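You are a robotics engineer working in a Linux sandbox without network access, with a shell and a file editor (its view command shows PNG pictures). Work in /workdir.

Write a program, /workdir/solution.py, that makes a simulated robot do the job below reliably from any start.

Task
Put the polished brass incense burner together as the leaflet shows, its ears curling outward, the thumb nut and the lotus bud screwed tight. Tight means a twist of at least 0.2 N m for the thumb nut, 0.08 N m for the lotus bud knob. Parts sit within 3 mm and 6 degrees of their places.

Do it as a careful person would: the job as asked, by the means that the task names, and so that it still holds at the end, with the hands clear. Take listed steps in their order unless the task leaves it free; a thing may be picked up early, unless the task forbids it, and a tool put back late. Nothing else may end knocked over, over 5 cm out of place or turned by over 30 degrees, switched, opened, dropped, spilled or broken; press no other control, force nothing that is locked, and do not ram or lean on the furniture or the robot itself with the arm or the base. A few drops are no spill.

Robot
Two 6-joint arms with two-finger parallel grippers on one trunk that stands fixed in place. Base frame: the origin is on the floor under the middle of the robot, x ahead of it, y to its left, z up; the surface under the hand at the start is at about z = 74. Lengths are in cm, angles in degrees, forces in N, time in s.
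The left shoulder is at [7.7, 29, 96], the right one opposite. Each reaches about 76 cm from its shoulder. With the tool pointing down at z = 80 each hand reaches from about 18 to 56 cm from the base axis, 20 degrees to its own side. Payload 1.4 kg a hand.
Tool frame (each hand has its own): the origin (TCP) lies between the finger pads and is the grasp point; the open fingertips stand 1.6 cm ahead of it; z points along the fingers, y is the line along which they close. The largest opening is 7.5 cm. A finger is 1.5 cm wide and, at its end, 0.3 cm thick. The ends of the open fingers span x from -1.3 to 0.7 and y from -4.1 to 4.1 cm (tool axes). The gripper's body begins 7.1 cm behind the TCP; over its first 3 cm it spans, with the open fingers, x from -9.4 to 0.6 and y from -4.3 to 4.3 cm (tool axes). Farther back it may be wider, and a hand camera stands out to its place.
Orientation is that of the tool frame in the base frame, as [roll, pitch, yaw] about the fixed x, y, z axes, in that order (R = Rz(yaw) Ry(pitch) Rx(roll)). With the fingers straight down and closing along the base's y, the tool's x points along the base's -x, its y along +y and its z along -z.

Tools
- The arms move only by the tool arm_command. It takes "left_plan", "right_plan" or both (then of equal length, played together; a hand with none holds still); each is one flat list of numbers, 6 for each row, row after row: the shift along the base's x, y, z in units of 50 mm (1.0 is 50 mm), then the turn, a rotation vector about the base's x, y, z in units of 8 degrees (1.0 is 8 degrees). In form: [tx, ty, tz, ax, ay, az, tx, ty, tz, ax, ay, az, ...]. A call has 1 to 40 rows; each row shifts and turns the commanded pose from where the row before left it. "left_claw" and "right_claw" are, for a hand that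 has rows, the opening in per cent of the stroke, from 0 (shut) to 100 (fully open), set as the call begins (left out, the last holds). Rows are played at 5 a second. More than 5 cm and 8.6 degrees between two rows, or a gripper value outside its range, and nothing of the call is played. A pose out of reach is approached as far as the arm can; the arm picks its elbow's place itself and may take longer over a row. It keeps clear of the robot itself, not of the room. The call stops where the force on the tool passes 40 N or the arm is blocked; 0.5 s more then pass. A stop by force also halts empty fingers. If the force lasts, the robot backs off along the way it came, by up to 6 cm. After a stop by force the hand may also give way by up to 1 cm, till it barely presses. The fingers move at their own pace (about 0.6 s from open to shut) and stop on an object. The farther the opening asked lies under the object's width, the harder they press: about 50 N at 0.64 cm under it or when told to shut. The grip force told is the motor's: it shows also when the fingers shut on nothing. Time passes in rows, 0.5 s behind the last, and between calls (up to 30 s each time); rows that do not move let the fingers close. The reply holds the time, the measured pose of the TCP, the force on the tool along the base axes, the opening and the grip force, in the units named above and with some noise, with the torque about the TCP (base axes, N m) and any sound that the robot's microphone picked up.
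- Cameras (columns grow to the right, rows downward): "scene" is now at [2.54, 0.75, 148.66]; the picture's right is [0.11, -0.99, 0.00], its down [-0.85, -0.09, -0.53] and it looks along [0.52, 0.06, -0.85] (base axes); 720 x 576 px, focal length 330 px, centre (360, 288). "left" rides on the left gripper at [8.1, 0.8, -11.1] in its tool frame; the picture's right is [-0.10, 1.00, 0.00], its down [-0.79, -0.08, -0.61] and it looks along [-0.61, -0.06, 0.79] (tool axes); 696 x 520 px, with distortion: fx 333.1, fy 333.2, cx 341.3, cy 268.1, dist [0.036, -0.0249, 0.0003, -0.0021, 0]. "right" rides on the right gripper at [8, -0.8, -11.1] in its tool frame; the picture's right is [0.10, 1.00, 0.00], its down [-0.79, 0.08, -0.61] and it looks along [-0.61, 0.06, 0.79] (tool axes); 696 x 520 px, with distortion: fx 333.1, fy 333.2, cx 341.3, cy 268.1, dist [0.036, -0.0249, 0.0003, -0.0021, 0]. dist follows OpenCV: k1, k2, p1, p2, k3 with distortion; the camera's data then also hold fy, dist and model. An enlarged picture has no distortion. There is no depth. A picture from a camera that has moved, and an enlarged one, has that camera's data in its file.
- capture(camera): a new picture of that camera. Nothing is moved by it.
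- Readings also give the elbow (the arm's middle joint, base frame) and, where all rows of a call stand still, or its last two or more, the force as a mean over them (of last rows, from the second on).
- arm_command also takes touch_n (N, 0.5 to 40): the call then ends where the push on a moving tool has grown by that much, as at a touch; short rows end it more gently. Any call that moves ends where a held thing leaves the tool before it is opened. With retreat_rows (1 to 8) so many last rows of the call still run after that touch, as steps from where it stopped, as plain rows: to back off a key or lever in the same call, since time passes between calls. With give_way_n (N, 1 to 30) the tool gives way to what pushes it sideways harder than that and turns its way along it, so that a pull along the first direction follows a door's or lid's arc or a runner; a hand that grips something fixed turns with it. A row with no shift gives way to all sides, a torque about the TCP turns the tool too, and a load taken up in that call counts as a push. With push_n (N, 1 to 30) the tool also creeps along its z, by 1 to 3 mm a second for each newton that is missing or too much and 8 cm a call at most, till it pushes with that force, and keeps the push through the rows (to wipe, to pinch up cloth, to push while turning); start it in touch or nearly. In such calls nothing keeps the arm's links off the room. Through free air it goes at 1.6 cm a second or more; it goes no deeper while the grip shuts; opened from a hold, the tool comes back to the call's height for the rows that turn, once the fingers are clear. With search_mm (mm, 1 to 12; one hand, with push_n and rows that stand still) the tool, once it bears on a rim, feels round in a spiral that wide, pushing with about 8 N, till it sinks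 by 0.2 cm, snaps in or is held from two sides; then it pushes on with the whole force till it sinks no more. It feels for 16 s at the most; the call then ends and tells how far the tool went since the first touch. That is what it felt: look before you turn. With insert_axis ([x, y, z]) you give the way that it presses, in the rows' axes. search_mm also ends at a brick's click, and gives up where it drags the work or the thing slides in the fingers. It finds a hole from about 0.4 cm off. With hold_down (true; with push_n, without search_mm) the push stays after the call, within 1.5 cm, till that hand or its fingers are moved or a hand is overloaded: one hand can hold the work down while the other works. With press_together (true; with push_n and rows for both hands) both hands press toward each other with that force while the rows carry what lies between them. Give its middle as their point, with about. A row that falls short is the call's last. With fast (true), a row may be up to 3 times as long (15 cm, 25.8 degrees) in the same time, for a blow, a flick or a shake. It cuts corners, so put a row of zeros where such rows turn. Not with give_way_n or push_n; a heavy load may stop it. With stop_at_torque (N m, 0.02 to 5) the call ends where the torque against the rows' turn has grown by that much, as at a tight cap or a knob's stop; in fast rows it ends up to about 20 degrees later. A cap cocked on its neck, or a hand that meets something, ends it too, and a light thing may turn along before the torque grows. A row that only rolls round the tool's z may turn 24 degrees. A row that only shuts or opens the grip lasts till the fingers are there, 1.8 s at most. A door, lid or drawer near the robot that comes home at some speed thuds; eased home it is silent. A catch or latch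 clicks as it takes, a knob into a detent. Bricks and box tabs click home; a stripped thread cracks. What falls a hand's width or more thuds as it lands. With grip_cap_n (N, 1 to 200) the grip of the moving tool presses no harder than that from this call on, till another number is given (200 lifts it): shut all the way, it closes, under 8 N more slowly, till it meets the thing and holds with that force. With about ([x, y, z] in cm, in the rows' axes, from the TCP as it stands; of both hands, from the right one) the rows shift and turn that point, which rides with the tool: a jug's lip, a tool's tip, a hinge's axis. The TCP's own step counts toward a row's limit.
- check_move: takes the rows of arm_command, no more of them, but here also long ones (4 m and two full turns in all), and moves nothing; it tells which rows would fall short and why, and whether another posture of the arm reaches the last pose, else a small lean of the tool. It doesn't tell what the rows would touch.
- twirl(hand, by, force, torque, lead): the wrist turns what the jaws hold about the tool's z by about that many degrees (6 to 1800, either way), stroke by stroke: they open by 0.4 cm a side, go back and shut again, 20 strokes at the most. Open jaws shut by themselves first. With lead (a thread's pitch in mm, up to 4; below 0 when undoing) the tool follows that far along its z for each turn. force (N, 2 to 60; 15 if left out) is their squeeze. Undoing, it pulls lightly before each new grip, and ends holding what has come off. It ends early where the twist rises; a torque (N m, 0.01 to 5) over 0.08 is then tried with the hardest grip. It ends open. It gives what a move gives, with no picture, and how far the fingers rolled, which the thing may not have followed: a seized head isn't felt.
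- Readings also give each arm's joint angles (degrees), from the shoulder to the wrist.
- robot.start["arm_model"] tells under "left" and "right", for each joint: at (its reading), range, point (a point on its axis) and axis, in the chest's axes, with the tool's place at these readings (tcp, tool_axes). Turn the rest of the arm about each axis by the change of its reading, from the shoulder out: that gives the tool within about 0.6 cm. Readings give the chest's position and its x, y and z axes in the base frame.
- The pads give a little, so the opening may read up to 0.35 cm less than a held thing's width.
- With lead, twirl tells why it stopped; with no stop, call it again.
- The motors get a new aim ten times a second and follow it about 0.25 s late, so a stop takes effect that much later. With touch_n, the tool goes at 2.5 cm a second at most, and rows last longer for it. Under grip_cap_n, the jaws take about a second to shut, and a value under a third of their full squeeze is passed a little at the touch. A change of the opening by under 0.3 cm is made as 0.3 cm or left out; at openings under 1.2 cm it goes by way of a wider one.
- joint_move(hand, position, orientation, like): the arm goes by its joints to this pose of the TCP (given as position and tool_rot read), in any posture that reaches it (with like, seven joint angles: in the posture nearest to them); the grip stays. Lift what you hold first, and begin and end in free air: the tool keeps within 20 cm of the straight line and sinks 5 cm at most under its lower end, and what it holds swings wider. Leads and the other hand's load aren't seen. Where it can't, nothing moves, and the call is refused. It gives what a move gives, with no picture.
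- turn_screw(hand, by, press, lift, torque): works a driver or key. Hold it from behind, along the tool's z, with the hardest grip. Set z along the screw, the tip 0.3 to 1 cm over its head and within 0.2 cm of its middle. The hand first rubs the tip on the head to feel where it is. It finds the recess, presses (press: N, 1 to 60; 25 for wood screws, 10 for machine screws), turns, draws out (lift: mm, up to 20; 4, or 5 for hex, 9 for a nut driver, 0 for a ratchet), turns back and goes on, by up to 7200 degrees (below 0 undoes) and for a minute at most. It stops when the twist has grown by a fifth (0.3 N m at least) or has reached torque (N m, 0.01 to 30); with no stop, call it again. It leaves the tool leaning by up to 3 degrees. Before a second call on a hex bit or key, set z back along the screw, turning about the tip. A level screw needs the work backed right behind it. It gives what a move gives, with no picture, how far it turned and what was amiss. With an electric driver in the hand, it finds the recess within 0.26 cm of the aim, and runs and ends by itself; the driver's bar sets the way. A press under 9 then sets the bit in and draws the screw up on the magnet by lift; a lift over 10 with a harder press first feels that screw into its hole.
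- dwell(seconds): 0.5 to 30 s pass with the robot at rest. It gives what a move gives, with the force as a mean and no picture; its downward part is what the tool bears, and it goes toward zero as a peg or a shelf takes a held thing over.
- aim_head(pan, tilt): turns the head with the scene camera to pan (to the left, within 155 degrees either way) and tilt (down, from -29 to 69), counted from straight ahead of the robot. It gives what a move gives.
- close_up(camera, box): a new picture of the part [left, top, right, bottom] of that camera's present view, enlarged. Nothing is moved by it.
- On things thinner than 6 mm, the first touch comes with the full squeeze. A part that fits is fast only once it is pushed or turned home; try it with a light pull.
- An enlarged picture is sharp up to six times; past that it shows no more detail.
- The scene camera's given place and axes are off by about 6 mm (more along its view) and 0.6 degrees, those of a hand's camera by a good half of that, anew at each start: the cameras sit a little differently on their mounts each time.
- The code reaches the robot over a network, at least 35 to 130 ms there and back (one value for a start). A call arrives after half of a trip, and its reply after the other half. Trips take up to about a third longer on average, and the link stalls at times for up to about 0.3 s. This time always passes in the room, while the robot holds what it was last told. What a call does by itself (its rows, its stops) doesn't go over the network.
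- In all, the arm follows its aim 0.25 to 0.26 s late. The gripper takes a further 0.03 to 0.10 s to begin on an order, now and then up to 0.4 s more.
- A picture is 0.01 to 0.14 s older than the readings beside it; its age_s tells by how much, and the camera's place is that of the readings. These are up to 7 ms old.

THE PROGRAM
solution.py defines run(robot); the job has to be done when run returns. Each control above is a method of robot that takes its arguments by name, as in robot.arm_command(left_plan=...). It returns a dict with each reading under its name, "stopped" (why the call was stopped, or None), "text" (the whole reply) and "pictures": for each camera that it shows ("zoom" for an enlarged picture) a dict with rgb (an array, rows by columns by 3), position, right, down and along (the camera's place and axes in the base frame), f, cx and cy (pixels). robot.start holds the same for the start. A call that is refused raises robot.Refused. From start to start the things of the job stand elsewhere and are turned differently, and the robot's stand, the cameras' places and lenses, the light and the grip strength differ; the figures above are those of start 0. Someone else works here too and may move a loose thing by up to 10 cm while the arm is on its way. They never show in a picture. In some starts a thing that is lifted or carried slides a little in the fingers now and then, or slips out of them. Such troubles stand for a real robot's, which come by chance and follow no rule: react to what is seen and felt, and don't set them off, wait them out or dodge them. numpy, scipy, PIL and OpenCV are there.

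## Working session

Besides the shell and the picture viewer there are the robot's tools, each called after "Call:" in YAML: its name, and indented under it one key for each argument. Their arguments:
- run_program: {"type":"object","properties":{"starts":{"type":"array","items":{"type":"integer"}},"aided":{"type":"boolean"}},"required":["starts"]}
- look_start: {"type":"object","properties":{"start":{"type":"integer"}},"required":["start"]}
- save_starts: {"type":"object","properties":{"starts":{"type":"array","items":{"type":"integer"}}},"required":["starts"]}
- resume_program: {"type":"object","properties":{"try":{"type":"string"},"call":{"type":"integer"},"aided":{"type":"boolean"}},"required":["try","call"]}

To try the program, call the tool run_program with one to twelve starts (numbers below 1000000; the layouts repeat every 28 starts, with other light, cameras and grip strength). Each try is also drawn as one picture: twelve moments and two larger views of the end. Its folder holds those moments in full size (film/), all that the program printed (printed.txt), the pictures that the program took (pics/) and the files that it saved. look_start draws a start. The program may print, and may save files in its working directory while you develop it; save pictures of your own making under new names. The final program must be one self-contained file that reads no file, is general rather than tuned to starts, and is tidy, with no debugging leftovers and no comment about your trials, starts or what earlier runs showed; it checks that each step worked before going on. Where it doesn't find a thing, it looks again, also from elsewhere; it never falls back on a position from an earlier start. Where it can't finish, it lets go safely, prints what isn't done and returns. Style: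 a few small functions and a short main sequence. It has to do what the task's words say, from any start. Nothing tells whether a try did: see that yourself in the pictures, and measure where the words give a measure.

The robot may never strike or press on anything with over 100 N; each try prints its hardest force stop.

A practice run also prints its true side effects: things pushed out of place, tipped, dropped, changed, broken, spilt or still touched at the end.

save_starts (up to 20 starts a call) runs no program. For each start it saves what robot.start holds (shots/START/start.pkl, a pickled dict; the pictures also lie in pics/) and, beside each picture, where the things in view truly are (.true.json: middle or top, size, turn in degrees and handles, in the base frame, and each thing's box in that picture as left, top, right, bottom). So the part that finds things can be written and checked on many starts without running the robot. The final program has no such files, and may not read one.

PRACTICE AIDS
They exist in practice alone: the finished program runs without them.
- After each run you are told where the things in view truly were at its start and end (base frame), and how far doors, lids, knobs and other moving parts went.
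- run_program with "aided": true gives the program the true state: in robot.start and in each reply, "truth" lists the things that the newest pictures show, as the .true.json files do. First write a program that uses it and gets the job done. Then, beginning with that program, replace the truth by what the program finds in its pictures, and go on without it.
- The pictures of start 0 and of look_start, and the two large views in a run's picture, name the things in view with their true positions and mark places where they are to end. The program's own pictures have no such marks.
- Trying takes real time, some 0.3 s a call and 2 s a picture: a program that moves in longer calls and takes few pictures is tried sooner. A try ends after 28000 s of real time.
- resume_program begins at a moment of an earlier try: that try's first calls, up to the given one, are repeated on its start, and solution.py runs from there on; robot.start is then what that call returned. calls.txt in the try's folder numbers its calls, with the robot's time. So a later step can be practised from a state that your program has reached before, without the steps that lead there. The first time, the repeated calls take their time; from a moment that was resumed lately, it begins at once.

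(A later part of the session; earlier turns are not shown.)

```bash
cd /workdir; cat src/a_geo.py src/b_vis.py
```

```text
"""Puts the brass incense burner together with two soft arms and their cameras.

Every part is known by its shape. Its pose comes from matching the shape's edges to pictures, first of the head camera
and then of the hand cameras, which also tell where the hands truly are. Lengths are in cm, poses are 4 x 4 matrices.
"""
from collections import namedtuple

import cv2
import numpy as np
from scipy.spatial import cKDTree
from scipy.spatial.transform import Rotation as Rot

X, Y, Z = np.eye(3)
DOWN = np.diag([-1.0, 1.0, -1.0])


def pose(place=(0, 0, 0), rotation=np.eye(3)):
    T = np.eye(4)
    T[:3, :3], T[:3, 3] = rotation, place
    return T


def turn(axis, degrees):
    return Rot.from_rotvec(unit(axis) * np.radians(degrees)).as_matrix()


def unit(v):
    return v / (np.linalg.norm(v, axis=-1, keepdims=True) + 1e-12)


def apply(T, points):
    return np.asarray(points, float) @ T[:3, :3].T + T[:3, 3]


def nudged(T, step):
    """T shifted by step[:3] and turned about its own origin by the rotation vector step[3:] (radians)."""
    return pose(T[:3, 3] + step[:3], Rot.from_rotvec(step[3:]).as_matrix() @ T[:3, :3])


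def difference(A, B):
    """The step that takes pose A to pose B."""
    return np.r_[B[:3, 3] - A[:3, 3], Rot.from_matrix(B[:3, :3] @ A[:3, :3].T).as_rotvec()]


def raised(T, height):
    return pose(height * Z) @ T


def backed(T, distance):
    return T @ pose(-distance * Z)


inv = np.linalg.inv
norm = np.linalg.norm


# Shapes and pictures

def lathe(profile, n=48):
    a = np.arange(n) * 2 * np.pi / n
    return np.array([np.c_[r * np.cos(a), r * np.sin(a), np.full(n, z)] for r, z in profile])


def capped(rings):
    rings = np.array(rings, float)
    return np.array([rings[0] * 0 + rings[0].mean(0), *rings, rings[-1] * 0 + rings[-1].mean(0)])


def box(x, y, z0, z1, at=0.0):
    return capped([[(at + i * x / 2, j * y / 2, z) for i, j in ((1, 1), (-1, 1), (-1, -1), (1, -1))] for z in (z0, z1)])


class Mesh:
    """A shape made of stacks of rings, with its edges and a cloud of points on its surface."""

    def __init__(self, *stacks):
        self.stacks, faces, edges = stacks, [], []
        for P in stacks:
            Q = np.roll(P, -1, 1)
            N = unit(np.cross(Q[1:] - P[:-1], P[1:] - Q[:-1]))
            faces += [np.stack(t, 2).reshape(-1, 3, 3) for t in ((P[:-1], Q[:-1], Q[1:]), (P[:-1], Q[1:], P[1:]))]
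            edges += [np.stack(e, 2).reshape(-1, 4, 3) for e in
                      ((P[1:-1], Q[1:-1], N[:-1], N[1:]), (P[:-1], P[1:], np.roll(N, 1, 1), N))]
        self.faces, self.edges = np.concatenate(faces), np.concatenate(edges)
        self.sharp = (self.edges[:, 2] * self.edges[:, 3]).sum(1) < 0.8
        points = np.linspace(self.edges[:, 0], self.edges[:, 1], 12).reshape(-1, 3)
        self.cloud = points[np.unique(np.round(points / 0.8), axis=0, return_index=True)[1]]
        self.middle, extent = (points.min(0) + points.max(0)) / 2, np.ptp(points, axis=0)
        self.size, self.breadth = extent.max(), max(extent[:2].min(), 2.5)


class Body:
    def __init__(self, mesh, T=None):
        self.mesh, self.T, self.mover = mesh, T, self

    def cloud(self):
        return apply(self.T, self.mesh.cloud)

    def middle(self):
        return apply(self.T, self.mesh.middle)


class Rider:
    """A shape that rides with the camera of a view: the fingers, or what they hold."""

    def __init__(self, view, mesh, T):
        self.mover, self.mesh, self.offset = view, mesh, inv(view.T) @ T

    @property
    def T(self):
        return self.mover.T @ self.offset


class View:
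    """A picture without distortion and the pose T of its camera."""

    def __init__(self, picture):
        U, _, V = np.linalg.svd(np.array([picture[k] for k in ("right", "down", "along")], float).T)
        self.read = self.T = pose(picture["position"], U @ V)
        self.f, self.centre = picture["f"], np.array([picture["cx"], picture["cy"]]) - 0.5
        self.rgb = np.asarray(picture["rgb"]).astype(np.float32)
        self.size = np.array(self.rgb.shape[1::-1])
        r, g, b = cv2.split(cv2.GaussianBlur(self.rgb, (0, 0), 1.0) + 14)
        self.features = np.dstack([np.sqrt(r + g + b) / 12, 1.3 * (g - b) / (g + b), 1.3 * (r - g) / (r + g)])
        self.maps = {}

    def pixels(self, points):
        return self.centre + self.f * ((points - self.T[:3, 3]) @ self.T[:3, :2]) / self.depth(points)[..., None]

    def depth(self, points):
        return np.maximum((points - self.T[:3, 3]) @ self.T[:3, 2], 0.5)

    def at_height(self, pixel, z):
        ray = self.T[:3, :3] @ np.r_[(pixel - self.centre) / self.f, 1]
        return self.T[:3, 3] + ray * (z - self.T[2, 3]) / ray[2]

    def normals(self, points, directions):
        d = unit(self.pixels(points + 0.01 * directions) - self.pixels(points))
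        return np.c_[-d[:, 1], d[:, 0]]

    def unhidden(self, points, faces):
        """Which points lie in the picture and behind none of the triangles."""
        uv, t, z = self.pixels(points), self.pixels(faces), self.depth(faces)
        seen = ((uv > 4) & (uv < self.size - 5)).all(1)
        e1, e2 = t[:, 1] - t[:, 0], t[:, 2] - t[:, 0]
        area = e1[:, 0] * e2[:, 1] - e1[:, 1] * e2[:, 0]
        front = (area < -1e-3) & (z.min(1) > 1)
        t, z, e1, e2, area = t[front], z[front], e1[front], e2[front], area[front]
        low, high, u, v = t.min(1), t.max(1), uv[:, :1], uv[:, 1:]
        i, j = np.nonzero((u >= low[:, 0]) & (u <= high[:, 0]) & (v >= low[:, 1]) & (v <= high[:, 1]))
        d = uv[i] - t[j, 0]
        a = (d[:, 0] * e2[j, 1] - d[:, 1] * e2[j, 0]) / area[j]
        b = (e1[j, 0] * d[:, 1] - e1[j, 1] * d[:, 0]) / area[j]
        nearness = (1 - a - b) / z[j, 0] + a / z[j, 1] + b / z[j, 2]
        seen[i[(a > -1e-3) & (b > -1e-3) & (a + b < 1.001) & (nearness * (self.depth(points)[i] - 0.3) > 1)]] = False
        return seen

    def edge_maps(self, shrink):
        """Edge strength in eight directions, in the picture shrunk by that factor."""
        if shrink not in self.maps:
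            small = cv2.resize(self.features, None, fx=1 / shrink, fy=1 / shrink, interpolation=cv2.INTER_AREA)
            gy, gx = np.gradient(small, axis=(0, 1))
            s = [norm(gx * np.cos(a) + gy * np.sin(a), axis=2) for a in np.arange(8) * np.pi / 8]
            s = np.array([cv2.GaussianBlur((e / (e + 0.05)).astype(np.float32), (0, 0), 0.7) for e in s])
            self.maps[shrink] = np.pad(s - 0.7 * np.roll(s, 4, 0), ((0, 0), (64, 64), (64, 64)))
        return self.maps[shrink]


def visible(view, body, others, count=600):
    """Points along those edges of the body that the view should show, and their directions, in the body's frame."""
    a, b, n1, n2 = body.mesh.edges.transpose(1, 0, 2)
    ray = apply(inv(body.T), view.T[:3, 3]) - a
    front1, front2 = (ray * n1).sum(1) > 0, (ray * n2).sum(1) > 0
    drawn = (front1 != front2) | (body.mesh.sharp & front1)
    a, b = a[drawn], b[drawn]
    length = norm(view.pixels(apply(body.T, a)) - view.pixels(apply(body.T, b)), axis=1)
    total = np.cumsum(length)
    at = np.arange(1, total[-1], max(3.0, total[-1] / count))
    i = np.searchsorted(total, at)
    points = b[i] + (a - b)[i] * ((total[i] - at) / length[i])[:, None]
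    faces = np.concatenate([apply(o.T, o.mesh.faces) for o in {body, *others}])
    seen = view.unhidden(apply(body.T, points), faces)
    return points[seen], unit(b - a)[i][seen]


def nearest_edges(view, body, points, directions, reach):
    """For each point: its pixel, its normal, and the offset and strength of the likeliest edge within reach pixels."""
    world = apply(body.T, points)
    uv, n = view.pixels(world), view.normals(world, directions @ body.T[:3, :3].T)
    t = np.arange(-int(reach) - 3, int(reach) + 4)
    line, along = uv[:, None] + t[:, None] * n[:, None], 1.5 * n[:, None, ::-1] * [1, -1]
    f = sum(cv2.remap(view.features, np.float32(line + k * along), None, cv2.INTER_LINEAR, borderMode=cv2.BORDER_REPLICATE)
            for k in (-1, 0, 1)) / 3
    s = norm(f[:, 2:] - f[:, :-2], axis=2)
    s, t = s / (s + 0.08), t[2:-2]
    a, b, c = s[:, :-2], s[:, 1:-1], s[:, 2:]
    merit = b * ((b >= a) & (b > c)) * np.exp(-(t / reach) ** 2)
    i, k = np.arange(len(s)), merit.argmax(1)
    a, b, c = a[i, k], b[i, k], c[i, k]
    offset = t[k] + np.clip(0.5 * (c - a) / (2 * b - a - c + 1e-9), -0.5, 0.5)
    return uv, n, offset, np.where(merit[i, k] > 0, np.clip((b - 0.15) / 0.45, 0, 1), 0)


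def doubt(across, up, tilt, yaw):
    return np.r_[across, across, up, np.radians([tilt, tilt, yaw])]


class Match:
    """From how many edge points the pictures (rows) show of the bodies (columns), and how many they should."""

    def __init__(self, shown, expected):
        self.share, self.support = shown.sum() / (expected.sum() + 3), (shown - 0.4 * expected).sum()
        self.of_views, self.of_bodies = (shown.sum(axis) / (expected.sum(axis) + 3) for axis in (1, 0))


def fit(views, bodies, loose, others=(), reaches=(16, 8, 4, 2.5)):
    """Moves the loose bodies and views, given as {thing: doubt}, till the bodies' edges match the pictures."""
    index = {thing: slice(6 * i, 6 * i + 6) for i, thing in enumerate(loose)}
    first = [thing.T for thing in loose]
    prior = np.concatenate(list(loose.values())) ** -2.0
    for reach in reaches:
        pairs = [(i, j, view, body, *visible(view, body, [*bodies, *others])) for i, view in enumerate(views)
                 for j, body in enumerate(bodies) if {view, body.mover} & index.keys() and body.mover is not view]
        for _ in range(4):
            H, g = np.diag(prior), prior * np.concatenate([difference(thing.T, T) for thing, T in zip(loose, first)])
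            counts = np.zeros((2, len(views), len(bodies)))
            for i, j, view, body, points, directions in (pair for pair in pairs if len(pair[-1]) > 3):
                uv, n, offset, strength = nearest_edges(view, body, points, directions, reach)
                world = apply(body.T, points)
                G = np.c_[view.f * n, -((uv - view.centre) * n).sum(1)] @ view.T[:3, :3].T / view.depth(world)[:, None]
                J = np.zeros((len(world), len(g)))
                for thing, sign in ((body.mover, 1), (view, -1)):
                    if thing in index:
                        J[:, index[thing]] = sign * np.c_[G, np.cross(world - thing.T[:3, 3], G)]
                weight = strength / (reach ** 2 + (2.5 * offset) ** 2)
                H, g = H + J.T @ (J * weight[:, None]), g + J.T @ (weight * offset)
                counts[:, i, j] = strength[np.abs(offset) < 1.5].sum(), len(points)
            step = np.linalg.solve(H, g)
            for thing in loose:
                thing.T = nudged(thing.T, step[index[thing]])
    return Match(*counts)


def best_fit(views, bodies, thing, guesses, leeway, others, reaches):
    """Fits one of the views or bodies from one guess after the other, till one matches clearly, and keeps the best."""
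    tries = []
    for thing.T in guesses:
        tries.append((fit(views, bodies, {thing: leeway}, others, reaches), thing.T))
        if tries[-1][0].of_views.min() > 0.72:
            break
    match, thing.T = max(tries, key=lambda t: t[0].support + 10 * (t is tries[0]))
    dbg('   guesses', np.round([t[0].of_views.min() for t in tries], 2), np.round([t[0].support for t in tries]), level=2)  # dbg
    return match


def best_shift(view, bodies, others, radius):
    """How well the bodies' edges match at best when they are shifted across the view by up to radius cm, and that shift."""
    scale = view.f / view.depth(bodies[0].middle())
    shrink = max(1, round(scale * radius / 40 + 0.5), round(scale * bodies[0].mesh.size / 130))
    edges = [(body, *visible(view, body, [*bodies, *others], 200)) for body in bodies]
    world = np.concatenate([apply(body.T, points) for body, points, _ in edges])
    if len(world) < 10:
        return 0.0, np.zeros(3)
    n = view.normals(world, np.concatenate([directions @ body.T[:3, :3].T for body, _, directions in edges]))
    bins = np.round(np.arctan2(n[:, 1], n[:, 0]) * 8 / np.pi).astype(int) % 8
    maps, r = view.edge_maps(shrink), int(scale * radius / shrink) + 1
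    corners = ((view.pixels(world) + 0.5) / shrink).astype(int) + 64 - r
    score = sum(maps[b, v:v + 2 * r + 1, u:u + 2 * r + 1] for b, (u, v) in zip(bins, corners)) / (len(bins) + 10)
    v, u = np.unravel_index(score.argmax(), score.shape)
    return float(score.max()), view.T[:3, :2] @ [u - r, v - r] * shrink / scale


def likeliest(view, body, poses, others, radius):
    """The poses, each shifted to where the body's edges match best, the likeliest first."""
    matches = [(*best_shift(view, [Body(body.mesh, T)], others, radius), T) for T in poses]
    return [pose(shift) @ T for _, shift, T in sorted(matches, key=lambda match: -match[0])]
```

```bash
cd /workdir; cat src/c_parts.py src/c_z_find.py
```

```text
# The parts. Each one's frame has its origin in the middle of its foot and z upward, as it sits in the burner.

TABLE = 74.0
PAD = 0.7  # how far ahead of the TCP the fingers hold
LIGHT = 4  # N, the push that lets a thread take


def mouth(x, y, z, at=0.0):
    return box(x, y, z, z + 0.005, at)[1:]


def stud(r, z0, z1):
    return lathe([(0, z0), (r, z0), (r, z1 - 0.1), (r - 0.08, z1), (0, z1)], 16)


def turned(profile):
    return lathe([(0, profile[0][1]), *profile, (0, profile[-1][1])])


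def spun(T, angles):
    """T turned about its own z by each of the angles."""
    return [T @ pose(rotation=turn(Z, angle)) for angle in angles]


def grasps(pads, leans):
    """Tool poses that close along the y of one of the pads' frames, leaning from its z by each of the angles."""
    return [T @ pose(rotation=turn(Y, angle) @ DOWN) @ pose(-PAD * Z) for T in pads for angle in leans]


def within(degrees, of=0):
    return range(of - degrees, of + degrees + 1, 5)


def resting(mesh, rotation, yaws):
    """Poses in which the shape, turned so, rests on z = 0 with its middle over the origin."""
    points = mesh.faces.reshape(-1, 3) @ rotation.T
    T = pose(-np.r_[(rotation @ mesh.middle)[:2], points[:, 2].min()], rotation)
    return [pose(rotation=turn(Z, yaw)) @ T for yaw in yaws]


class Part(Body):
    """weight: N. width: across the grip. symmetry: the turns about its z that leave it alike. rests: the ways it may be
    found, as (shape, rotation, yaws). lays: the rotations it can be set down in. seat: its pose on its base, and entry:
    how far above that it meets the base. twist (N m) and press (N): what screws it tight. takes: the tool's poses as the
    fingers close, which lead to the grasps."""

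    def __init__(self, name, shape, weight, width, holds, symmetry, rests, lays, base=None, seat=None, entry=0, twist=0, press=0,
                 takes=None):
        super().__init__(shape)
        self.name, self.shape, self.weight, self.width = name, shape, weight, width
        self.grasps, self.takes = np.array(holds), np.array(takes or holds)
        self.symmetry, self.rests, self.lays = symmetry, rests, lays
        self.base, self.seat, self.entry, self.twist, self.press = base, seat, entry, twist, press


ROUND, HALF, BOTH, ANY = range(0, 360, 15), range(0, 180, 15), (0, 180), (0,)
UP, LEANING, LYING, OVER = (turn(Y, angle) for angle in (0, 8, 88, 180))
FINGER = np.array([[(x1, y1, z), (x0, y1, z), (x0, y0, z), (x1, y0, z)] for z, x0, x1, y0, y1 in (
    (-5.7, -9.0, 0.52, 0.37, 2.6), (-3.27, -4.82, 0.55, 0.2, 1.6), (-1.57, -3.12, 0.62, 0.06, 0.78),
    (-0.07, -1.91, 0.56, 0, 0.5), (1.45, -0.58, 0.54, 0, 0.27))])
HOLDER = apply(pose(rotation=turn(Y, -3)), box(2.54, 2.32, 0, 1.8))


def fingers(gap):
    finger = FINGER + gap / 2 * Y
    return [capped(finger), capped(finger[:, ::-1] * [1, -1, 1])]


def make_plinth():
    """Held by its post."""
    shape = Mesh(box(13.95, 9.87, 0, 1.3), box(11.48, 7.61, 1.3, 2.02), box(1.18, 0.62, 2.02, 8.05), stud(0.29, 8.05, 10.04))
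    return Part("plinth", shape, 14, 0.9, grasps(spun(pose(5.5 * Z), range(0, 360, 90)), within(40)), ANY, [(shape, UP, HALF)], [])


def make_stem(plinth):
    """Held by its upper flange."""
    shape = Mesh(turned([(2.69, 0), (2.69, 0.4), (1.48, 0.97), (1.32, 1.5), (1.735, 1.5), (1.735, 2.67), (1.3, 2.67), (1.56, 3.23),
                         (2.09, 3.69), (2.1, 4)]), mouth(1.27, 0.77, 4))
    rests = [(shape, UP, HALF), (shape, turn(Y, 81), ROUND), (shape, OVER, ANY)]
    return Part("stem", shape, 3.6, 4.2, grasps(spun(pose(3.75 * Z), range(0, 360, 30)), within(135)), BOTH, rests, [UP, turn(Y, 81)],
                plinth, pose(2.07 * Z), 7.97)


def make_bowl(plinth):
    """Held by its rim. Far away, the fingers may meet the rim askew, and the bowl rights itself in them."""
    profile = [(2.2, 0), (3.58, 0.5), (4.59, 1.08), (5.21, 1.75), (5.73, 2.35), (5.9, 2.95), (5.86, 3.55), (5.57, 4.15), (4.96, 4.73),
               (4.64, 5.12), (4.75, 6.6), (4.37, 6.6), (4.45, 5.18), (5.2, 4.1), (5.45, 3.1), (5, 2), (3.9, 1.2), (1.33, 0.9), (1.33, 2.48)]
    shape = Mesh(turned(profile), mouth(1.2, 0.72, 2.48), *[box(1.8, 1.17, 2.57, 4.75, x) for x in (-6.5, 6.5)],
                 *[mouth(1.08, 0.62, 4.75, x) for x in (-6.7, 6.7)])
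    rim = [[T for around in spun(pose(), HALF) for T in spun(around @ pose([0, 4.5, 6.3], turn(X, -skew)), BOTH)] for skew in (0, 18, 33)]
    rests = [(shape, UP, HALF), *[(shape, turn(turn(Z, angle) @ X, 18), HALF) for angle in range(0, 360, 60)]]
    return Part("bowl", shape, 9, 0.5, grasps(3 * rim[0], within(50)), BOTH, rests, [UP], plinth, pose(6.05 * Z), 4.0,
                takes=grasps(sum(rim, []), within(50)))


def make_nut(bowl):
    """Held by its knurled head."""
    shape = Mesh(turned([(0.78, 0), (0.78, 1.46), (1.36, 1.46), (1.345, 2.86), (0.8, 2.94)]))
    holds = grasps(spun(pose(2.5 * Z), BOTH), within(120)) + grasps(spun(pose(1.8 * Z), BOTH), within(55, 180))
    rests = [(shape, UP, ANY), (shape, LYING, ROUND), (shape, OVER, ANY)]
    return Part("thumb nut", shape, 1, 2.8, holds, ROUND, rests, [LEANING, LYING, turn(Y, 112)],
                bowl, pose(2.45 * Z), 1.45, 0.26, LIGHT)


def make_ear(name, bowl):
    """Held between its back and the underside of its curl, which are parallel; with the very fingertips if it lies flat."""
    outline = [((-0.72, 2.0), (0.69, 2.0)), ((-0.72, 3.56), (0.79, 3.42)), ((0.07, 5.71), (1.32, 4.88)),
               ((1.72, 7.1), (2.19, 5.49)), ((2.83, 6.89), (2.77, 5.21)), ((3.1, 6.52), (3.24, 5.65))]
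    stacks = [capped([[(a, 0.28, b), (c, 0.28, d), (c, -0.28, d), (a, -0.28, b)] for (c, d), (a, b) in outline]),
              box(0.82, 0.56, 0, 2.0, -0.04)]
    shape, pads, flat = Mesh(*stacks), spun(pose([2.2, 0, 6.15], turn(Y, 49)), (90, 270)), [turn(X, 90), turn(X, -90)]
    holds = grasps(pads, within(45)) + [backed(T, 0.8) for T in grasps(pads, [*within(40, -90), *within(40, 90)])]
    rests = [(Mesh(*stacks, HOLDER), turn(Y, 3), ROUND), *[(shape, rotation, ROUND) for rotation in flat]]
    return Part(name, shape, 0.5, 2.1, holds, ANY, rests, flat, bowl, pose([6.72, 0, 2.97]), 1.8)


def make_lid(bowl):
    """Held by its boss."""
    shape = Mesh(turned([(4.26, 0), (4.26, 0.7), (4.87, 0.7), (4.88, 0.96), (4.36, 1.11), (4.19, 1.7), (4.03, 2.1), (3.78, 2.4),
                         (3.22, 2.7), (2.38, 3.0), (1.62, 3.3), (1.3, 3.44), (1.27, 4.78)]), stud(0.25, 4.78, 5.67))
    return Part("lid", shape, 3.3, 2.6, grasps([pose(4.45 * Z)], within(45)), ROUND, [(shape, UP, ANY)], [UP], bowl, pose(5.9 * Z), 0.7)


def make_bud(lid):
    """Held by its belly, and pressed hard while it is tightened, or the lid would turn along."""
    shape = Mesh(turned([(1.09, 0), (1.1, 0.25), (0.72, 0.68), (1.08, 1.25), (1.31, 1.6), (1.35, 2), (1.33, 2.4), (1.2, 2.7),
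                         (0.97, 3.1), (0.58, 3.5), (0.02, 4)]))
    rests = [(shape, UP, ANY), (shape, LYING, ROUND)]
    return Part("lotus bud", shape, 1.1, 2.7, grasps(spun(pose(2.05 * Z), BOTH), within(135)), ROUND, rests, [LEANING, LYING],
                lid, pose(4.78 * Z), 0.9, 0.12, 14)


def burner():
    """The parts, in the order of the leaflet."""
    plinth = make_plinth()
    bowl = make_bowl(plinth)
    lid = make_lid(bowl)
    return [plinth, make_stem(plinth), bowl, make_nut(bowl), make_ear("first ear", bowl), make_ear("second ear", bowl), lid, make_bud(lid)]


# Finding the parts from the head

def brass(view):
    """1 where the picture shows brass over the table."""
    hue, saturation, value = cv2.split(cv2.cvtColor(cv2.GaussianBlur(view.rgb, (0, 0), 1.0), cv2.COLOR_RGB2HSV))
    table = np.zeros(hue.shape, np.float32)
    corners = np.array([(19, -60, TABLE), (74, -60, TABLE), (74, 65, TABLE), (19, 65, TABLE)])
    cv2.fillConvexPoly(table, np.int32(view.pixels(corners)), 1)
    return table * ((hue > 26) & (hue < 68) & (saturation > 0.35) & (value > 45))


def silhouette(view, body, margin=0.0):
    mask = np.zeros(view.size[::-1], np.uint8)
    for face in np.int32(view.pixels(apply(body.T, body.mesh.faces)) + 0.5):
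        cv2.fillConvexPoly(mask, face, 1)
    width = 2 * round(margin * view.f / view.depth(body.middle())) + 1
    return cv2.dilate(mask, np.ones((width, width), np.uint8)) > 0


def brass_spots(view, mask, size):
    """The pixels round which the mask looks most like a lone patch of that size."""
    width = size * view.f / view.depth(np.array([50, 0, TABLE]))
    near, around = (cv2.GaussianBlur(mask, (0, 0), k * width) for k in (0.3, 0.6))
    merit, spots = np.where(near > 0.1, 2 + near - (1.6 if size < 4 else 0.6) * around, 0).astype(np.float32), []
    while merit.max() > 0 and len(spots) < 2 + 25 / size:
        spots.append(cv2.minMaxLoc(merit)[3])
        cv2.circle(merit, spots[-1], int(max(0.6 * width, 40)), 0, -1)
    return np.array(spots).reshape(-1, 2)


def match(view, mask, mesh, T):
    """Fits the shape, starting from T and resting on the table. Gives a score, the shape and its pose."""
    body = Body(mesh, T)
    for reaches in ((8, 5), (4, 3, 2)):
        middle = body.middle()
        height = middle[2] - body.cloud()[:, 2].min() + TABLE + 0.4
        body.T = pose(view.at_height(view.pixels(middle), height) - middle) @ body.T
        shown = fit([view], [body], {body: doubt(1, 0.3, 4, 20)}, (), reaches).share
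    inside = mask[silhouette(view, body)]
    beyond = mask[silhouette(view, body, 0.8) & ~silhouette(view, body, 0.2)].sum() / (inside.sum() + 1)
    return shown - min(beyond, 1) / 2 - (inside.sum() <= 0.03 * len(inside)), mesh, body.T


def find(view, mask, rests, last):
    """The shape and pose that best match a brass patch, of the last known ones and of the ways a thing may rest.
    The pose is None if none does."""
    spots = [spot for spot in brass_spots(view, mask, rests[0][0].breadth) if view.at_height(spot, TABLE + 3)[0] < 68]
    matches = [(0.5, rests[0][0], None)]
    if last.T is not None:
        score, mesh, T = match(view, mask, last.mesh, last.T)
        matches.append((score + 0.05, mesh, T))
    for mesh, rotation, yaws in rests:
        if max(m[0] for m in matches) > 0.75 and (rests[-1][0].size > 5 or len(matches) == 2):
            break
        lying = resting(mesh, rotation, yaws)
        height = apply(lying[0], mesh.middle)[2]
        poses = [pose(view.at_height(spot, TABLE + 0.4 + height) - height * Z) @ T for spot in spots for T in lying]
        matches += [match(view, mask, mesh, T) for T in likeliest(view, Body(mesh), poses, (), 1.5 + 0.3 * mesh.size)[:4]]
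    _, mesh, T = max(matches, key=lambda m: m[0])
    dbg('find', np.round(sorted([m[0] for m in matches])[::-1][:3], 2), level=2)  # dbg
    if T is not None:
        mask[silhouette(view, Body(mesh, T), 0.4)] = 0
    return mesh, T


def head_view(robot):
    """The table in two enlarged pictures of the head camera, side by side."""
    robot.aim_head(pan=0, tilt=58)
    whole = View(robot.capture(camera="scene")["pictures"]["scene"])
    (left, top), (right, _) = whole.pixels(np.array([(80, 72, TABLE), (45, -50, TABLE)])).astype(int)
    half = (right - left) // 2
    halves = [robot.close_up(camera="scene", box=[int(v) for v in (u, top, u + half, top + 0.8 * half)])["pictures"]["zoom"]
              for u in (left, left + half)]
    return View({**halves[0], "rgb": np.hstack([picture["rgb"] for picture in halves])})


def bare_spots(view):
    """Places where the view shows the bare green table."""
    hue, saturation, _ = cv2.split(cv2.cvtColor(view.rgb, cv2.COLOR_RGB2HSV))
    bare = cv2.erode(np.uint8((hue > 75) & (hue < 200) & (saturation > 0.1)), np.ones((9, 9), np.uint8))
    ring = 3 * np.array([turn(Z, angle) @ X for angle in ROUND] + [0 * X])
    return [p for p in np.mgrid[26:48:5, -50:51:5, TABLE:TABLE + 1].reshape(3, -1).T
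            if bare[tuple(np.clip(view.pixels(p + ring), 0, view.size - 1).astype(int).T[::-1])].all()]
```

```bash
cd /workdir; cat src/d_arm.py src/d_b_sight.py
```

```text
# The arms

STIFFNESS = np.array([80, 80, 80, 10, 10, 10])  # N m a radian
PLAY = np.radians([0.3, 0.8, 0.65, 0.6, 0.5, 0.5])  # how far friction lets each joint rest from its aim
LIMITS = np.radians([[-130, -80, 12, -70, -85, -116], [130, 110, 158, 101, 85, 116]])
FADE = np.array([2.3, -2.0, 1.75, -1.5, 1.25, -1.0, 0.8, -0.55, 0.3, 0])
PALM = Mesh(*[box(10, 8.6, z, z + 1.95, -4.4) for z in (-11, -9.05)], *[box(7, 7, z, z + 3, -4.4) for z in (-20, -17, -14)],
            box(4, 4.6, -14, -9.7, 8.4), box(6, 3, -13, -10, 3.5))
CORNERS = np.array([(x, side * y, z) for side in (-1, 1) for x, y, z in ((-9.4, 4.3, -7.1), (10.4, 2.3, -9.7), (10.4, 2.3, -14),
                                                                         (-7.9, 3.5, -20), (-0.9, 3.5, -20))])
TIPS = np.array([(x, side * y, z) for side in (-1, 1) for x, y, z in ((0, 2.8, 1.5), (-9, 5, -5.7))])
PLATFORM = (16, 85.5)  # x and z of the top front edge of what the arms stand on


class Trouble(Exception):
    """A step that didn't work."""


class Linkage:
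    """An arm's geometry. Its angles (radians): heading, shoulder, elbow, wrist pitch, wrist yaw and roll."""

    def __init__(self, start, side):
        model = start["arm_model"][side]
        p, axis = np.array(model["point"]) + start["chest position"], np.array(model["axis"][6])
        hub = p[6] + axis * ((p[5] - p[6]) @ axis)
        tool = pose(np.add(model["tcp"], start["chest position"]), np.transpose(model["tool_axes"]))
        self.base, self.hub = np.r_[p[0, :2], p[1, 2]], apply(inv(tool), hub)
        self.lengths = norm(np.diff([self.base, p[1], p[3], p[4], hub], axis=0), axis=1)

    def tool(self, q):
        T = pose(self.base)
        for axis, angle, link in zip((Z, Y, Y, Y, X, Z), q, (*np.array([X, Z, Z, Z]) * self.lengths[:, None], 0 * Z, -self.hub)):
            T = T @ pose(rotation=turn(axis, np.degrees(angle))) @ pose(link)
        return T

    def angles(self, T):
        """The angles for one pose or for a stack of them."""
        offset, upper, fore, wrist = self.lengths
        x, y, z = np.moveaxis(T[..., :3, :3] @ self.hub + T[..., :3, 3] - self.base, -1, 0)
        heading = np.arctan2(y, x)
        facing = Rot.from_rotvec(heading[..., None] * Z).inv() * Rot.from_matrix(T[..., :3, :3])
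        pitch, yaw, roll = np.moveaxis(facing.as_euler("YXZ"), -1, 0)
        pitch = pitch % (2 * np.pi)
        r, z = np.hypot(x, y) - offset - wrist * np.sin(pitch), z - wrist * np.cos(pitch)
        elbow = np.arccos(np.clip((r * r + z * z - upper ** 2 - fore ** 2) / (2 * upper * fore), -1, 1))
        shoulder = np.arctan2(r, z) - np.arctan2(fore * np.sin(elbow), upper + fore * np.cos(elbow))
        return np.stack([heading, shoulder, elbow, pitch - shoulder - elbow, yaw, roll], -1)

    def forearm(self, T):
        """Points along the middle of the forearm and of the wrist."""
        q = self.angles(T)
        pitches = np.cumsum(q[1:4])
        r, z = np.cumsum(self.lengths[1:] * [np.sin(pitches), np.cos(pitches)], axis=1) + [[self.lengths[0]], [0]]
        elbow, wrist, hub = self.base + np.c_[r * np.cos(q[0]), r * np.sin(q[0]), z]
        return np.r_[np.linspace(elbow, wrist, 7), np.linspace(wrist, hub, 3)]

    def clearance(self, tree, points, T):
        """How far points of the tool's frame, and the forearm, stay from the points in the tree, up to 4 cm."""
        return min(4, tree.query(apply(T, points), distance_upper_bound=4)[0].min(),
                   tree.query(self.forearm(T), distance_upper_bound=8)[0].min() - 4)

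    def jacobian(self, q):
        T = self.tool(q)
        return np.array([difference(T, self.tool(q + 1e-4 * e)) / 1e-4 for e in np.eye(6)]).T


class Hand(Linkage):
    """An arm with its gripper and camera. Poses given to it and by it are true ones, as the cameras see them."""

    def __init__(self, robot, side):
        super().__init__(robot.start, side)
        self.robot, self.side, self.lens = robot, side, robot.start["pictures"][side]
        self.note(robot.start)
        self.mount = inv(self.read) @ View(self.lens).read
        self.aim, self.droop, self.error = self.angles(self.read), np.zeros(6), np.zeros(6)
        self.held, self.grasp, self.empty_droop = None, None, np.zeros(6)

    def note(self, reply):
        self.read = pose(reply[self.side + "_position"],
                         Rot.from_euler("xyz", reply[self.side + "_tool_rot"], degrees=True).as_matrix())
        self.gap, self.reply = reply[self.side + "_finger_gap"], reply

    def facing(self, T):
        return Rot.from_rotvec(self.angles(T)[..., :1] * Z)

    def offset(self, T, read, sign):
        """T moved by the error of the readings, which turns with the arm's heading."""
        shift, twist = (self.facing(read).apply(sign * e) for e in np.split(self.error, 2))
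        T = T.copy()
        T[..., :3, 3] += shift
        T[..., :3, :3] = Rot.from_rotvec(twist).as_matrix() @ T[..., :3, :3]
        return T

    def pose(self):
        return self.offset(self.read, self.read, 1)

    def joints(self, T):
        """The joint readings at which the tool is truly at T."""
        return self.angles(self.offset(T, self.offset(T, self.offset(T, T, -1), -1), -1))

    def ease(self, T):
        """How far the poses are from the arm's limits, from the table and from the robot's own platform; 1 is ample."""
        q = np.stack([self.angles(T), self.joints(T)])
        room = np.degrees(np.minimum(q - LIMITS[0] - np.radians([0, 0, 12, 0, 0, 0]), LIMITS[1] - q)).min((0, -1))
        x, y, z = np.moveaxis(T[..., :3, :3] @ np.r_[TIPS, CORNERS].T + T[..., :3, 3:], -2, 0)
        away = np.hypot(x - self.base[0], y - self.base[1]).min(-1)
        above = np.maximum(x - PLATFORM[0], z - PLATFORM[1]).min(-1)
        return np.min([room / 12, z[..., len(TIPS):].min(-1) - TABLE - 0.7, (away - 12) / 4, (above - 1) / 2], axis=0)

    def cloud(self, gap):
        """Points on the gripper and on what it holds, in the tool's frame."""
        load = [apply(inv(self.grasp), self.held.shape.cloud)] if self.held else []
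        return np.concatenate([Mesh(*fingers(gap)).cloud, PALM.cloud, *load])

    def bearing(self, T, point, load):
        """What the joint aims need on top to bear a load (N) that hangs at a point of the tool's frame."""
        return self.jacobian(self.joints(T)).T @ np.r_[Z, np.cross(T[:3, :3] @ point, Z)] * load / 100 / STIFFNESS

    def aim_for(self, T):
        """The joint aims that bring the tool to T under its load."""
        extra = self.bearing(T, apply(inv(self.grasp), self.held.shape.middle), self.held.weight) if self.held else 0
        return np.clip(self.joints(T) + self.droop + extra, *LIMITS)

    def shake(self, q):
        """A step of every joint through its friction, signed so that the tool stays nearly still."""
        steps = PLAY * (np.indices([2] * 6).reshape(6, -1).T * 2 - 1)[32:]
        return steps[norm(steps @ self.jacobian(q)[:3].T, axis=1).argmin()]

    def call(self, control, **arguments):
        try:
            self.note(getattr(self.robot, control)(**arguments))
        except self.robot.Refused as refusal:
            raise Trouble(f"the {self.side} arm refused a move ({refusal})")

    def play(self, aims, gap=None, **options):
        """Plays joint aims, one a row, the fingers going to the gap. Tells whether an asked-for stop ended it."""
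        if gap is not None:
            options[self.side + "_claw"] = float(np.clip(gap / 0.075, 0, 100))
        path = [self.aim]
        for q in np.clip(aims, *LIMITS):
            step = norm(difference(self.tool(path[-1]), self.tool(q)).reshape(2, 3), axis=1) / [4.5, np.radians(8.2)]
            path += list(np.linspace(path[-1], q, int(step.max() / (3 if "fast" in options else 1)) + 2)[1:])
        for first in range(1, len(path), 40):
            batch = path[first:first + 40]
            tools = [self.tool(q) for q in (self.aim, *batch)]
            rows = np.array([difference(A, B) for A, B in zip(tools, tools[1:])]) / np.repeat([5, np.radians(8)], 3)
            self.call("arm_command", **{self.side + "_plan": rows.ravel().tolist()}, **options)
            self.aim = self.angles(self.read) if self.reply["stopped"] else batch[-1]
            dbg_reply(self)  # dbg
            if self.reply["stopped"] and "torque" not in self.reply["stopped"]:
                raise Trouble(f"the {self.side} arm was {self.reply['stopped']}")
            if self.reply["stopped"]:
                return True
        return False

    def paced(self, poses, step):
        """Joint aims along the poses that start and end gently, at most step cm apart."""
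        aims = np.array([self.aim, *map(self.aim_for, poses)])
        tools = [self.tool(q) for q in aims]
        moves = np.array([difference(A, B) for A, B in zip(tools, tools[1:])])
        way = np.cumsum(np.r_[0, np.maximum(norm(moves[:, :3], axis=1) / step, np.degrees(norm(moves[:, 3:], axis=1)) / 7) + 1e-6])
        count = int(way[-1]) + 4
        speed = np.minimum(1, np.minimum(np.arange(1, count + 1), np.arange(count, 0, -1)) / 3)
        return np.array([np.interp(np.cumsum(speed) / speed.sum() * way[-1], way, q) for q in aims.T]).T

    def settle(self, aims):
        """Plays the aims and shakes the joints loose at the last."""
        self.play([*aims, *(aims[-1] + FADE[:, None] * self.shake(aims[-1]))])

    def move(self, poses, step=2.5, gain=1.0):
        """Goes along the poses. That share of what it then misses the last by is learnt as droop."""
        self.settle(self.paced(poses, step))
        miss = self.joints(poses[-1]) - self.angles(self.read)
        if gain and np.abs(miss).max() > np.radians(6):
            raise Trouble(f"the {self.side} arm is held up on its way")
        self.droop = np.clip(self.droop + gain * miss, -0.045, 0.045)

    def height(self, seat):
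        """How far the held part is over the seat."""
        return (self.pose() @ inv(self.grasp) - seat)[2, 3]

    def line(self, T):
        start = self.pose()
        return [nudged(start, t * difference(start, T)) for t in (0.25, 0.5, 0.75, 1)]

    def reach(self, T, within=0.1, step=1.5):
        for gain in (0.8, 0.5, 0.4):
            self.move(self.line(T), step, gain)
            if norm(difference(self.pose(), T) * [1, 1, 0.5, 6, 6, 6]) < within:
                break

    def rub(self, T, radius):
        """Goes round the pose in a spiral that ends in its middle."""
        ways = np.sqrt(np.r_[np.linspace(0, 1, 28), 0])
        self.settle([self.aim_for(pose(radius * way * turn(Z, 1080 * way) @ X) @ T) for way in (0, *ways)])

    def grip(self, gap):
        self.play([self.aim] * 5, gap)

    def holds(self, part):
        return -0.45 < self.gap - part.width < 0.4 and self.reply[self.side + "_gripper_force"] > 10

    def check_grip(self, part):
        if not self.holds(part):
            self.call("dwell", seconds=1)
        if not self.holds(part):
            dbg('no grip', self.gap, self.reply[self.side + "_gripper_force"], self.reply[self.side + "_ft_force"])  # dbg
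            raise Trouble(f"the {part.name} is not in the fingers")

    def take(self, part, grasp):
        self.held, self.grasp, self.empty_droop = part, grasp, self.droop.copy()

    def unload(self):
        self.held, self.droop = None, self.empty_droop

    def picture(self, points, margin):
        """An enlarged picture that holds the points, with margin cm round them."""
        local = apply(inv(self.pose() @ self.mount), points)
        size, f = np.array(self.lens["rgb"].shape[1::-1]), self.lens["f"]
        uv = np.clip(f * local[:, :2] / np.maximum(local[:, 2:], 3) + [self.lens["cx"], self.lens["cy"]], 0, size)
        scale = f / local[:, 2].mean()
        half = size * np.clip((np.maximum(np.ptp(uv, axis=0) / 2 + margin * scale, 5.5 * scale) / size).max(), 1 / 12, 0.5)
        middle = np.clip((uv.min(0) + uv.max(0)) / 2, half, size - half)
        view = View(self.robot.close_up(camera=self.side, box=np.r_[middle - half, middle + half].astype(int).tolist())["pictures"]["zoom"])
        view.T = self.pose() @ self.mount
        view.fingers = Rider(view, Mesh(*fingers(self.gap)), self.pose())
        view.gap = self.gap  # dbg
        return view

    def learn(self, view):
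        """Takes the error of the readings from a view whose true pose has been found."""
        self.error = self.facing(self.read).inv().apply(difference(self.read, view.fingers.T).reshape(2, 3)).ravel()

    def calibrate(self):
        """Finds where the camera sits on the gripper, from its picture of the open fingers."""
        view = self.picture(apply(self.pose(), [(0, -3, -1), (0, 3, 1)]), 2.5)
        body = Body(view.fingers.mesh)
        body.T = likeliest(view, body, [pose(d * view.T[:3, 2]) @ self.pose() for d in np.arange(-1, 1.1, 0.25)], (), 1.2)[0]
        if fit([view], [body], {body: doubt(0.3, 0.3, 0.3, 0.3)}, (), (8, 5, 3)).share > 0.6:
            self.mount = inv(body.T) @ view.T
        dbg('calibrate', self.side, (inv(self.pose()) @ body.T)[:3, 3])  # dbg


# Seeing from the hands

LEEWAY = doubt(1, 1, 3, 3)  # of a hand view's pose


def shifted(view, bodies, others, starts, radius):
    """The view's poses, each shifted to where the bodies' edges match best, the likeliest first."""
    tries = []
    for view.T in starts:
        score, shift = best_shift(view, bodies, others, radius)
        tries.append((score, pose(-shift) @ view.T))
    return [T for _, T in sorted(tries, key=lambda t: -t[0])]


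def register(view, bodies, others, radius, side=None, load=None):
    """Finds a hand view's true pose from bodies whose places are known, and from its hand's load as a side view shows it."""
    start, others, steps = view.T, [view.fingers, *others], np.linspace(-0.6, 0.6, 9) * radius
    carried = [Body(load.mesh, load.T)] if load else []

    def guesses():
        yield start
        if load:
            ray, (_, shift) = unit(carried[0].middle() - side.T[:3, 3]), best_shift(side, carried, bodies, radius)
            yield from shifted(view, bodies, [load, *others], [pose(shift + d * ray) @ start for d in steps], 0.1 * radius)[:2]
        yield from shifted(view, bodies, [load] * len(carried) + others, [pose(d * start[:3, 2]) @ start for d in steps[::2]], radius)[:3]

    best_fit(*(([view, side], [load, *bodies]) if load else ([view], bodies)), view, guesses(), LEEWAY, others, (20, 12, 6, 3))


def see_held(view, part):
    """Finds how the part lies in the fingers, which it may have slid or swung in."""
    pads = view.fingers.T @ pose(PAD * Z)
    swings = [pads @ pose(rotation=turn(Y, angle)) @ inv(pads) @ part.T for angle in (0, -6, 6, -14, 14)]
    guesses = [part.T, *likeliest(view, part, swings, [view.fingers], 1)[:2]]
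    best_fit([view], [part], part, guesses, doubt(0.3, 0.3, 4, 4), [view.fingers], (14, 8, 4))
    return Rider(view, part.mesh, part.T)


def locate(own, side, part, burner, held, radius):
    """Finds the true poses of a part at the burner and of the views of both hands. The burner's first body stays where it is."""
    register(side, burner, [own.fingers, part], max(radius, 2.5))
    if held:
        load = see_held(own, part)
        register(own, burner, [], radius, side, load)
        part.T = load.T
    else:
        register(own, [*burner, part], [], radius)
    loose = {own: LEEWAY, side: LEEWAY, part: doubt(0.3, 0.3, 3, 3), **{body: doubt(0.1, 0.1, 0.5, 2) for body in burner[1:]}}
    return fit([own, side], [part, *burner], loose, [own.fingers, side.fingers], (14, 8, 4, 2.5))
```

```bash
cd /workdir; cat src/e_plan.py
```

```text
# Planning grasps

STROKE = 190  # degrees that a part is screwed at one grip
PITCH, THREAD = 0.1, 0.7  # of both threads: a turn, and how high a part sits on its stud before it takes
Plan = namedtuple("Plan", "merit effort regrips hand start take grasp goal")


def opening(part):
    return part.width + 2.2


def handiness(hand, part, poses, grasps, back, up, slack=0):
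    """How easily the hand holds the part at each pose (rows) by each grasp (columns), also when it has drawn back
    and up by so much. 1 is ample, below 0 it can't. The fingers may reach below the part by the slack."""
    tools = poses[:, None] @ grasps
    foot = (poses[:, 2, :3] @ part.mesh.cloud.T).min(1) + poses[:, 2, 3] - slack
    corners = np.concatenate(fingers(opening(part))).reshape(-1, 3)
    merit = np.minimum(1.2, 4 * ((tools[..., 2, :3] @ corners.T).min(-1) + tools[..., 2, 3] - foot[:, None]))
    merit[(tools[..., 2, 2] > 0) | (norm(tools[..., :3, 3] - hand.base, axis=-1) > 78)] = -1
    for T in (tools, raised(backed(tools, back), up)):
        if (merit > 0).any():
            merit[merit > 0] = np.minimum(merit[merit > 0], hand.ease(T[merit > 0]))
    return merit


def seat_handiness(hand, part, seats):
    """The same at the seats. There the wrist keeps to its own side, away from the other hand, and a part that is
    screwed is held from straight above, at the start of a stroke."""
    tools = seats[:, None] @ part.grasps
    inward = -np.sign(hand.base[1]) * (tools[..., 1, :3] @ hand.hub + tools[..., 1, 3] - seats[:, None, 1, 3])
    merit = np.minimum(handiness(hand, part, seats, part.grasps, 0, part.entry + 2), (8 - inward) / 3)
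    if part.twist:
        roll = hand.joints(tools.reshape(-1, 4, 4))[:, 5].reshape(merit.shape)
        merit[(part.grasps[:, 2, 2] > -0.999) | (np.abs(np.degrees(roll) + STROKE / 2) > 8)] = -1
    return merit


def roomiest(hand, tree, points, tools, merit, effort, ample):
    """Of the tool poses, the best in merit less effort, once its clearance counts too. Gives (merit, effort, index)."""
    best = (-1, 9, 0)
    for i in np.argsort(effort - merit):
        if merit[i] > max(0, best[0] - best[1] + effort[i]):
            room = (hand.clearance(tree, points, tools[i]) - 0.3) / ample
            best = max(best, (min(merit[i], room), effort[i], i), key=lambda b: b[0] - b[1])
    return best


def best_grasp(hand, part, tree, goals, worth, regrips):
    """The hand's best plan to take the part to one of the goals, given their worth for each grasp."""
    starts = np.array(spun(part.T, part.symmetry))
    skew = norm(part.takes[:, :3, 1] - part.grasps[:, :3, 1], axis=1)
    first = np.minimum(handiness(hand, part, starts, part.takes, 5.5, 0), 1.2 / (1 + 4 * skew))
    wide, narrow = hand.cloud(opening(part)), hand.cloud(part.width + 0.8)
    best, bound = Plan(-1, 0, regrips, hand, None, None, None, None), np.minimum(first.max(0), worth.max(0))
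    leaning, way = 0.2 * (part.grasps[:, 2, 2] + 1), 0.008 * (regrips > 0) * norm(goals[:, :3, 3] - part.middle(), axis=1)
    for j in np.argsort(leaning - bound)[:300]:
        if bound[j] > max(0, best.merit - best.effort + leaning[j]):
            picks, ends = starts @ part.takes[j], goals @ part.grasps[j]
            a = roomiest(hand, tree, wide, picks, first[:, j], 0.1 * np.abs(hand.joints(picks) - hand.aim).sum(1), 1.0)
            b = roomiest(hand, tree, narrow[narrow[:, 2] < -0.5], ends, worth[:, j], way + 0.05 * np.abs(hand.joints(ends)[:, 4:]).sum(1), 0.6)
            plan = Plan(min(a[0], b[0]), a[1] + b[1] + leaning[j], regrips, hand, starts[a[2]], part.takes[j], part.grasps[j], goals[b[2]])
            if plan.merit > 0 and (best.grasp is None or plan.merit - plan.effort > best.merit - best.effort):
                best = plan
    return best


def lay_downs(part, tree, spots):
    """Poses on bare table in which the part can be set down."""
    rests = [T for rotation in part.lays for T in resting(part.shape, rotation, range(0, 360, 20))]
    return np.array([pose(spot) @ T for spot in spots if tree.query(spot)[0] > 5 + part.shape.size / 2 for T in rests])


def settled(part, T):
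    """The pose that the part comes to rest in when it is let go on the table at T."""
    rests = [R for mesh, rotation, _ in part.rests if mesh is part.shape for R in resting(mesh, rotation, range(0, 360, 5))]
    return pose([*apply(T, part.shape.middle)[:2], TABLE]) @ min(rests, key=lambda R: norm((R - T)[:3, :3]))


def nearest_lay_down(hand, tree, spots):
    """The nearest pose on bare table in which the hand can set down what it holds."""
    part, places = hand.held, lay_downs(hand.held, tree, spots)
    effort = 0.1 * np.abs(hand.joints(places @ hand.grasp) - hand.aim).sum(1)
    for slack in (0, 1, 2.5):
        merit = handiness(hand, part, raised(places, slack), hand.grasp[None], 5.5, 0, slack)[:, 0]
        merit, _, best = roomiest(hand, tree, hand.cloud(opening(part)), raised(places, slack) @ hand.grasp, merit, effort, 1.2)
        if merit > 0.2:
            return places[best]
    raise Trouble(f"there is no room to set the {part.name} down")


def settable(part, poses):
    """Whether the part can go to its seat from each of the poses: a slot's direction shows only from above."""
    return (poses[..., 2, 2] > 0.8) | (part.symmetry is not BOTH)


def best_plan(part, hands, free, tree, seats, spots):
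    """The next grasp for one of the free hands. It takes the part to a seat or, where that is too awkward,
    to a place on the table from which either hand gets it there with the fewest new grips."""
    worth = {hand: seat_handiness(hand, part, seats) for hand in hands}
    plans = [best_grasp(hand, part, tree, seats, worth[hand] * settable(part, part.T), 0) for hand in free]
    places = lay_downs(part, tree, spots)
    if max(plan.merit for plan in plans) < 0.45 and len(places):
        holds = {hand: handiness(hand, part, places, part.grasps, 5.5, 0) for hand in hands}
        for regrips in (1, 2, 3):
            value = np.max([np.minimum(holds[hand], worth[hand].max(0)).max(1) for hand in hands], axis=0)
            value *= settable(part, places) | (regrips > 1)
            worth = {hand: np.minimum(holds[hand], value[:, None]) for hand in hands}
            plans += [best_grasp(hand, part, tree, places, worth[hand], regrips) for hand in free]
            if max(plan.merit for plan in plans) > 0.6:
                break
    plan = max(plans, key=lambda p: min(p.merit, 0.7) - 0.25 * p.regrips - 0.3 * p.effort - 9 * (p.grasp is None))
    dbg('plan', part.name, [round(float(p.merit), 2) for p in plans], plan.hand.side, plan.regrips, *([] if plan.grasp is None else [np.degrees(plan.hand.joints(T @ plan.grasp)).round().astype(int) for T in (plan.start, plan.goal)] + [plan.goal[:3, 3].round(), plan.goal[:3, 2].round(1)]))  # dbg
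    if plan.grasp is None:
        raise Trouble(f"the {part.name} can't be reached")
    return plan
```

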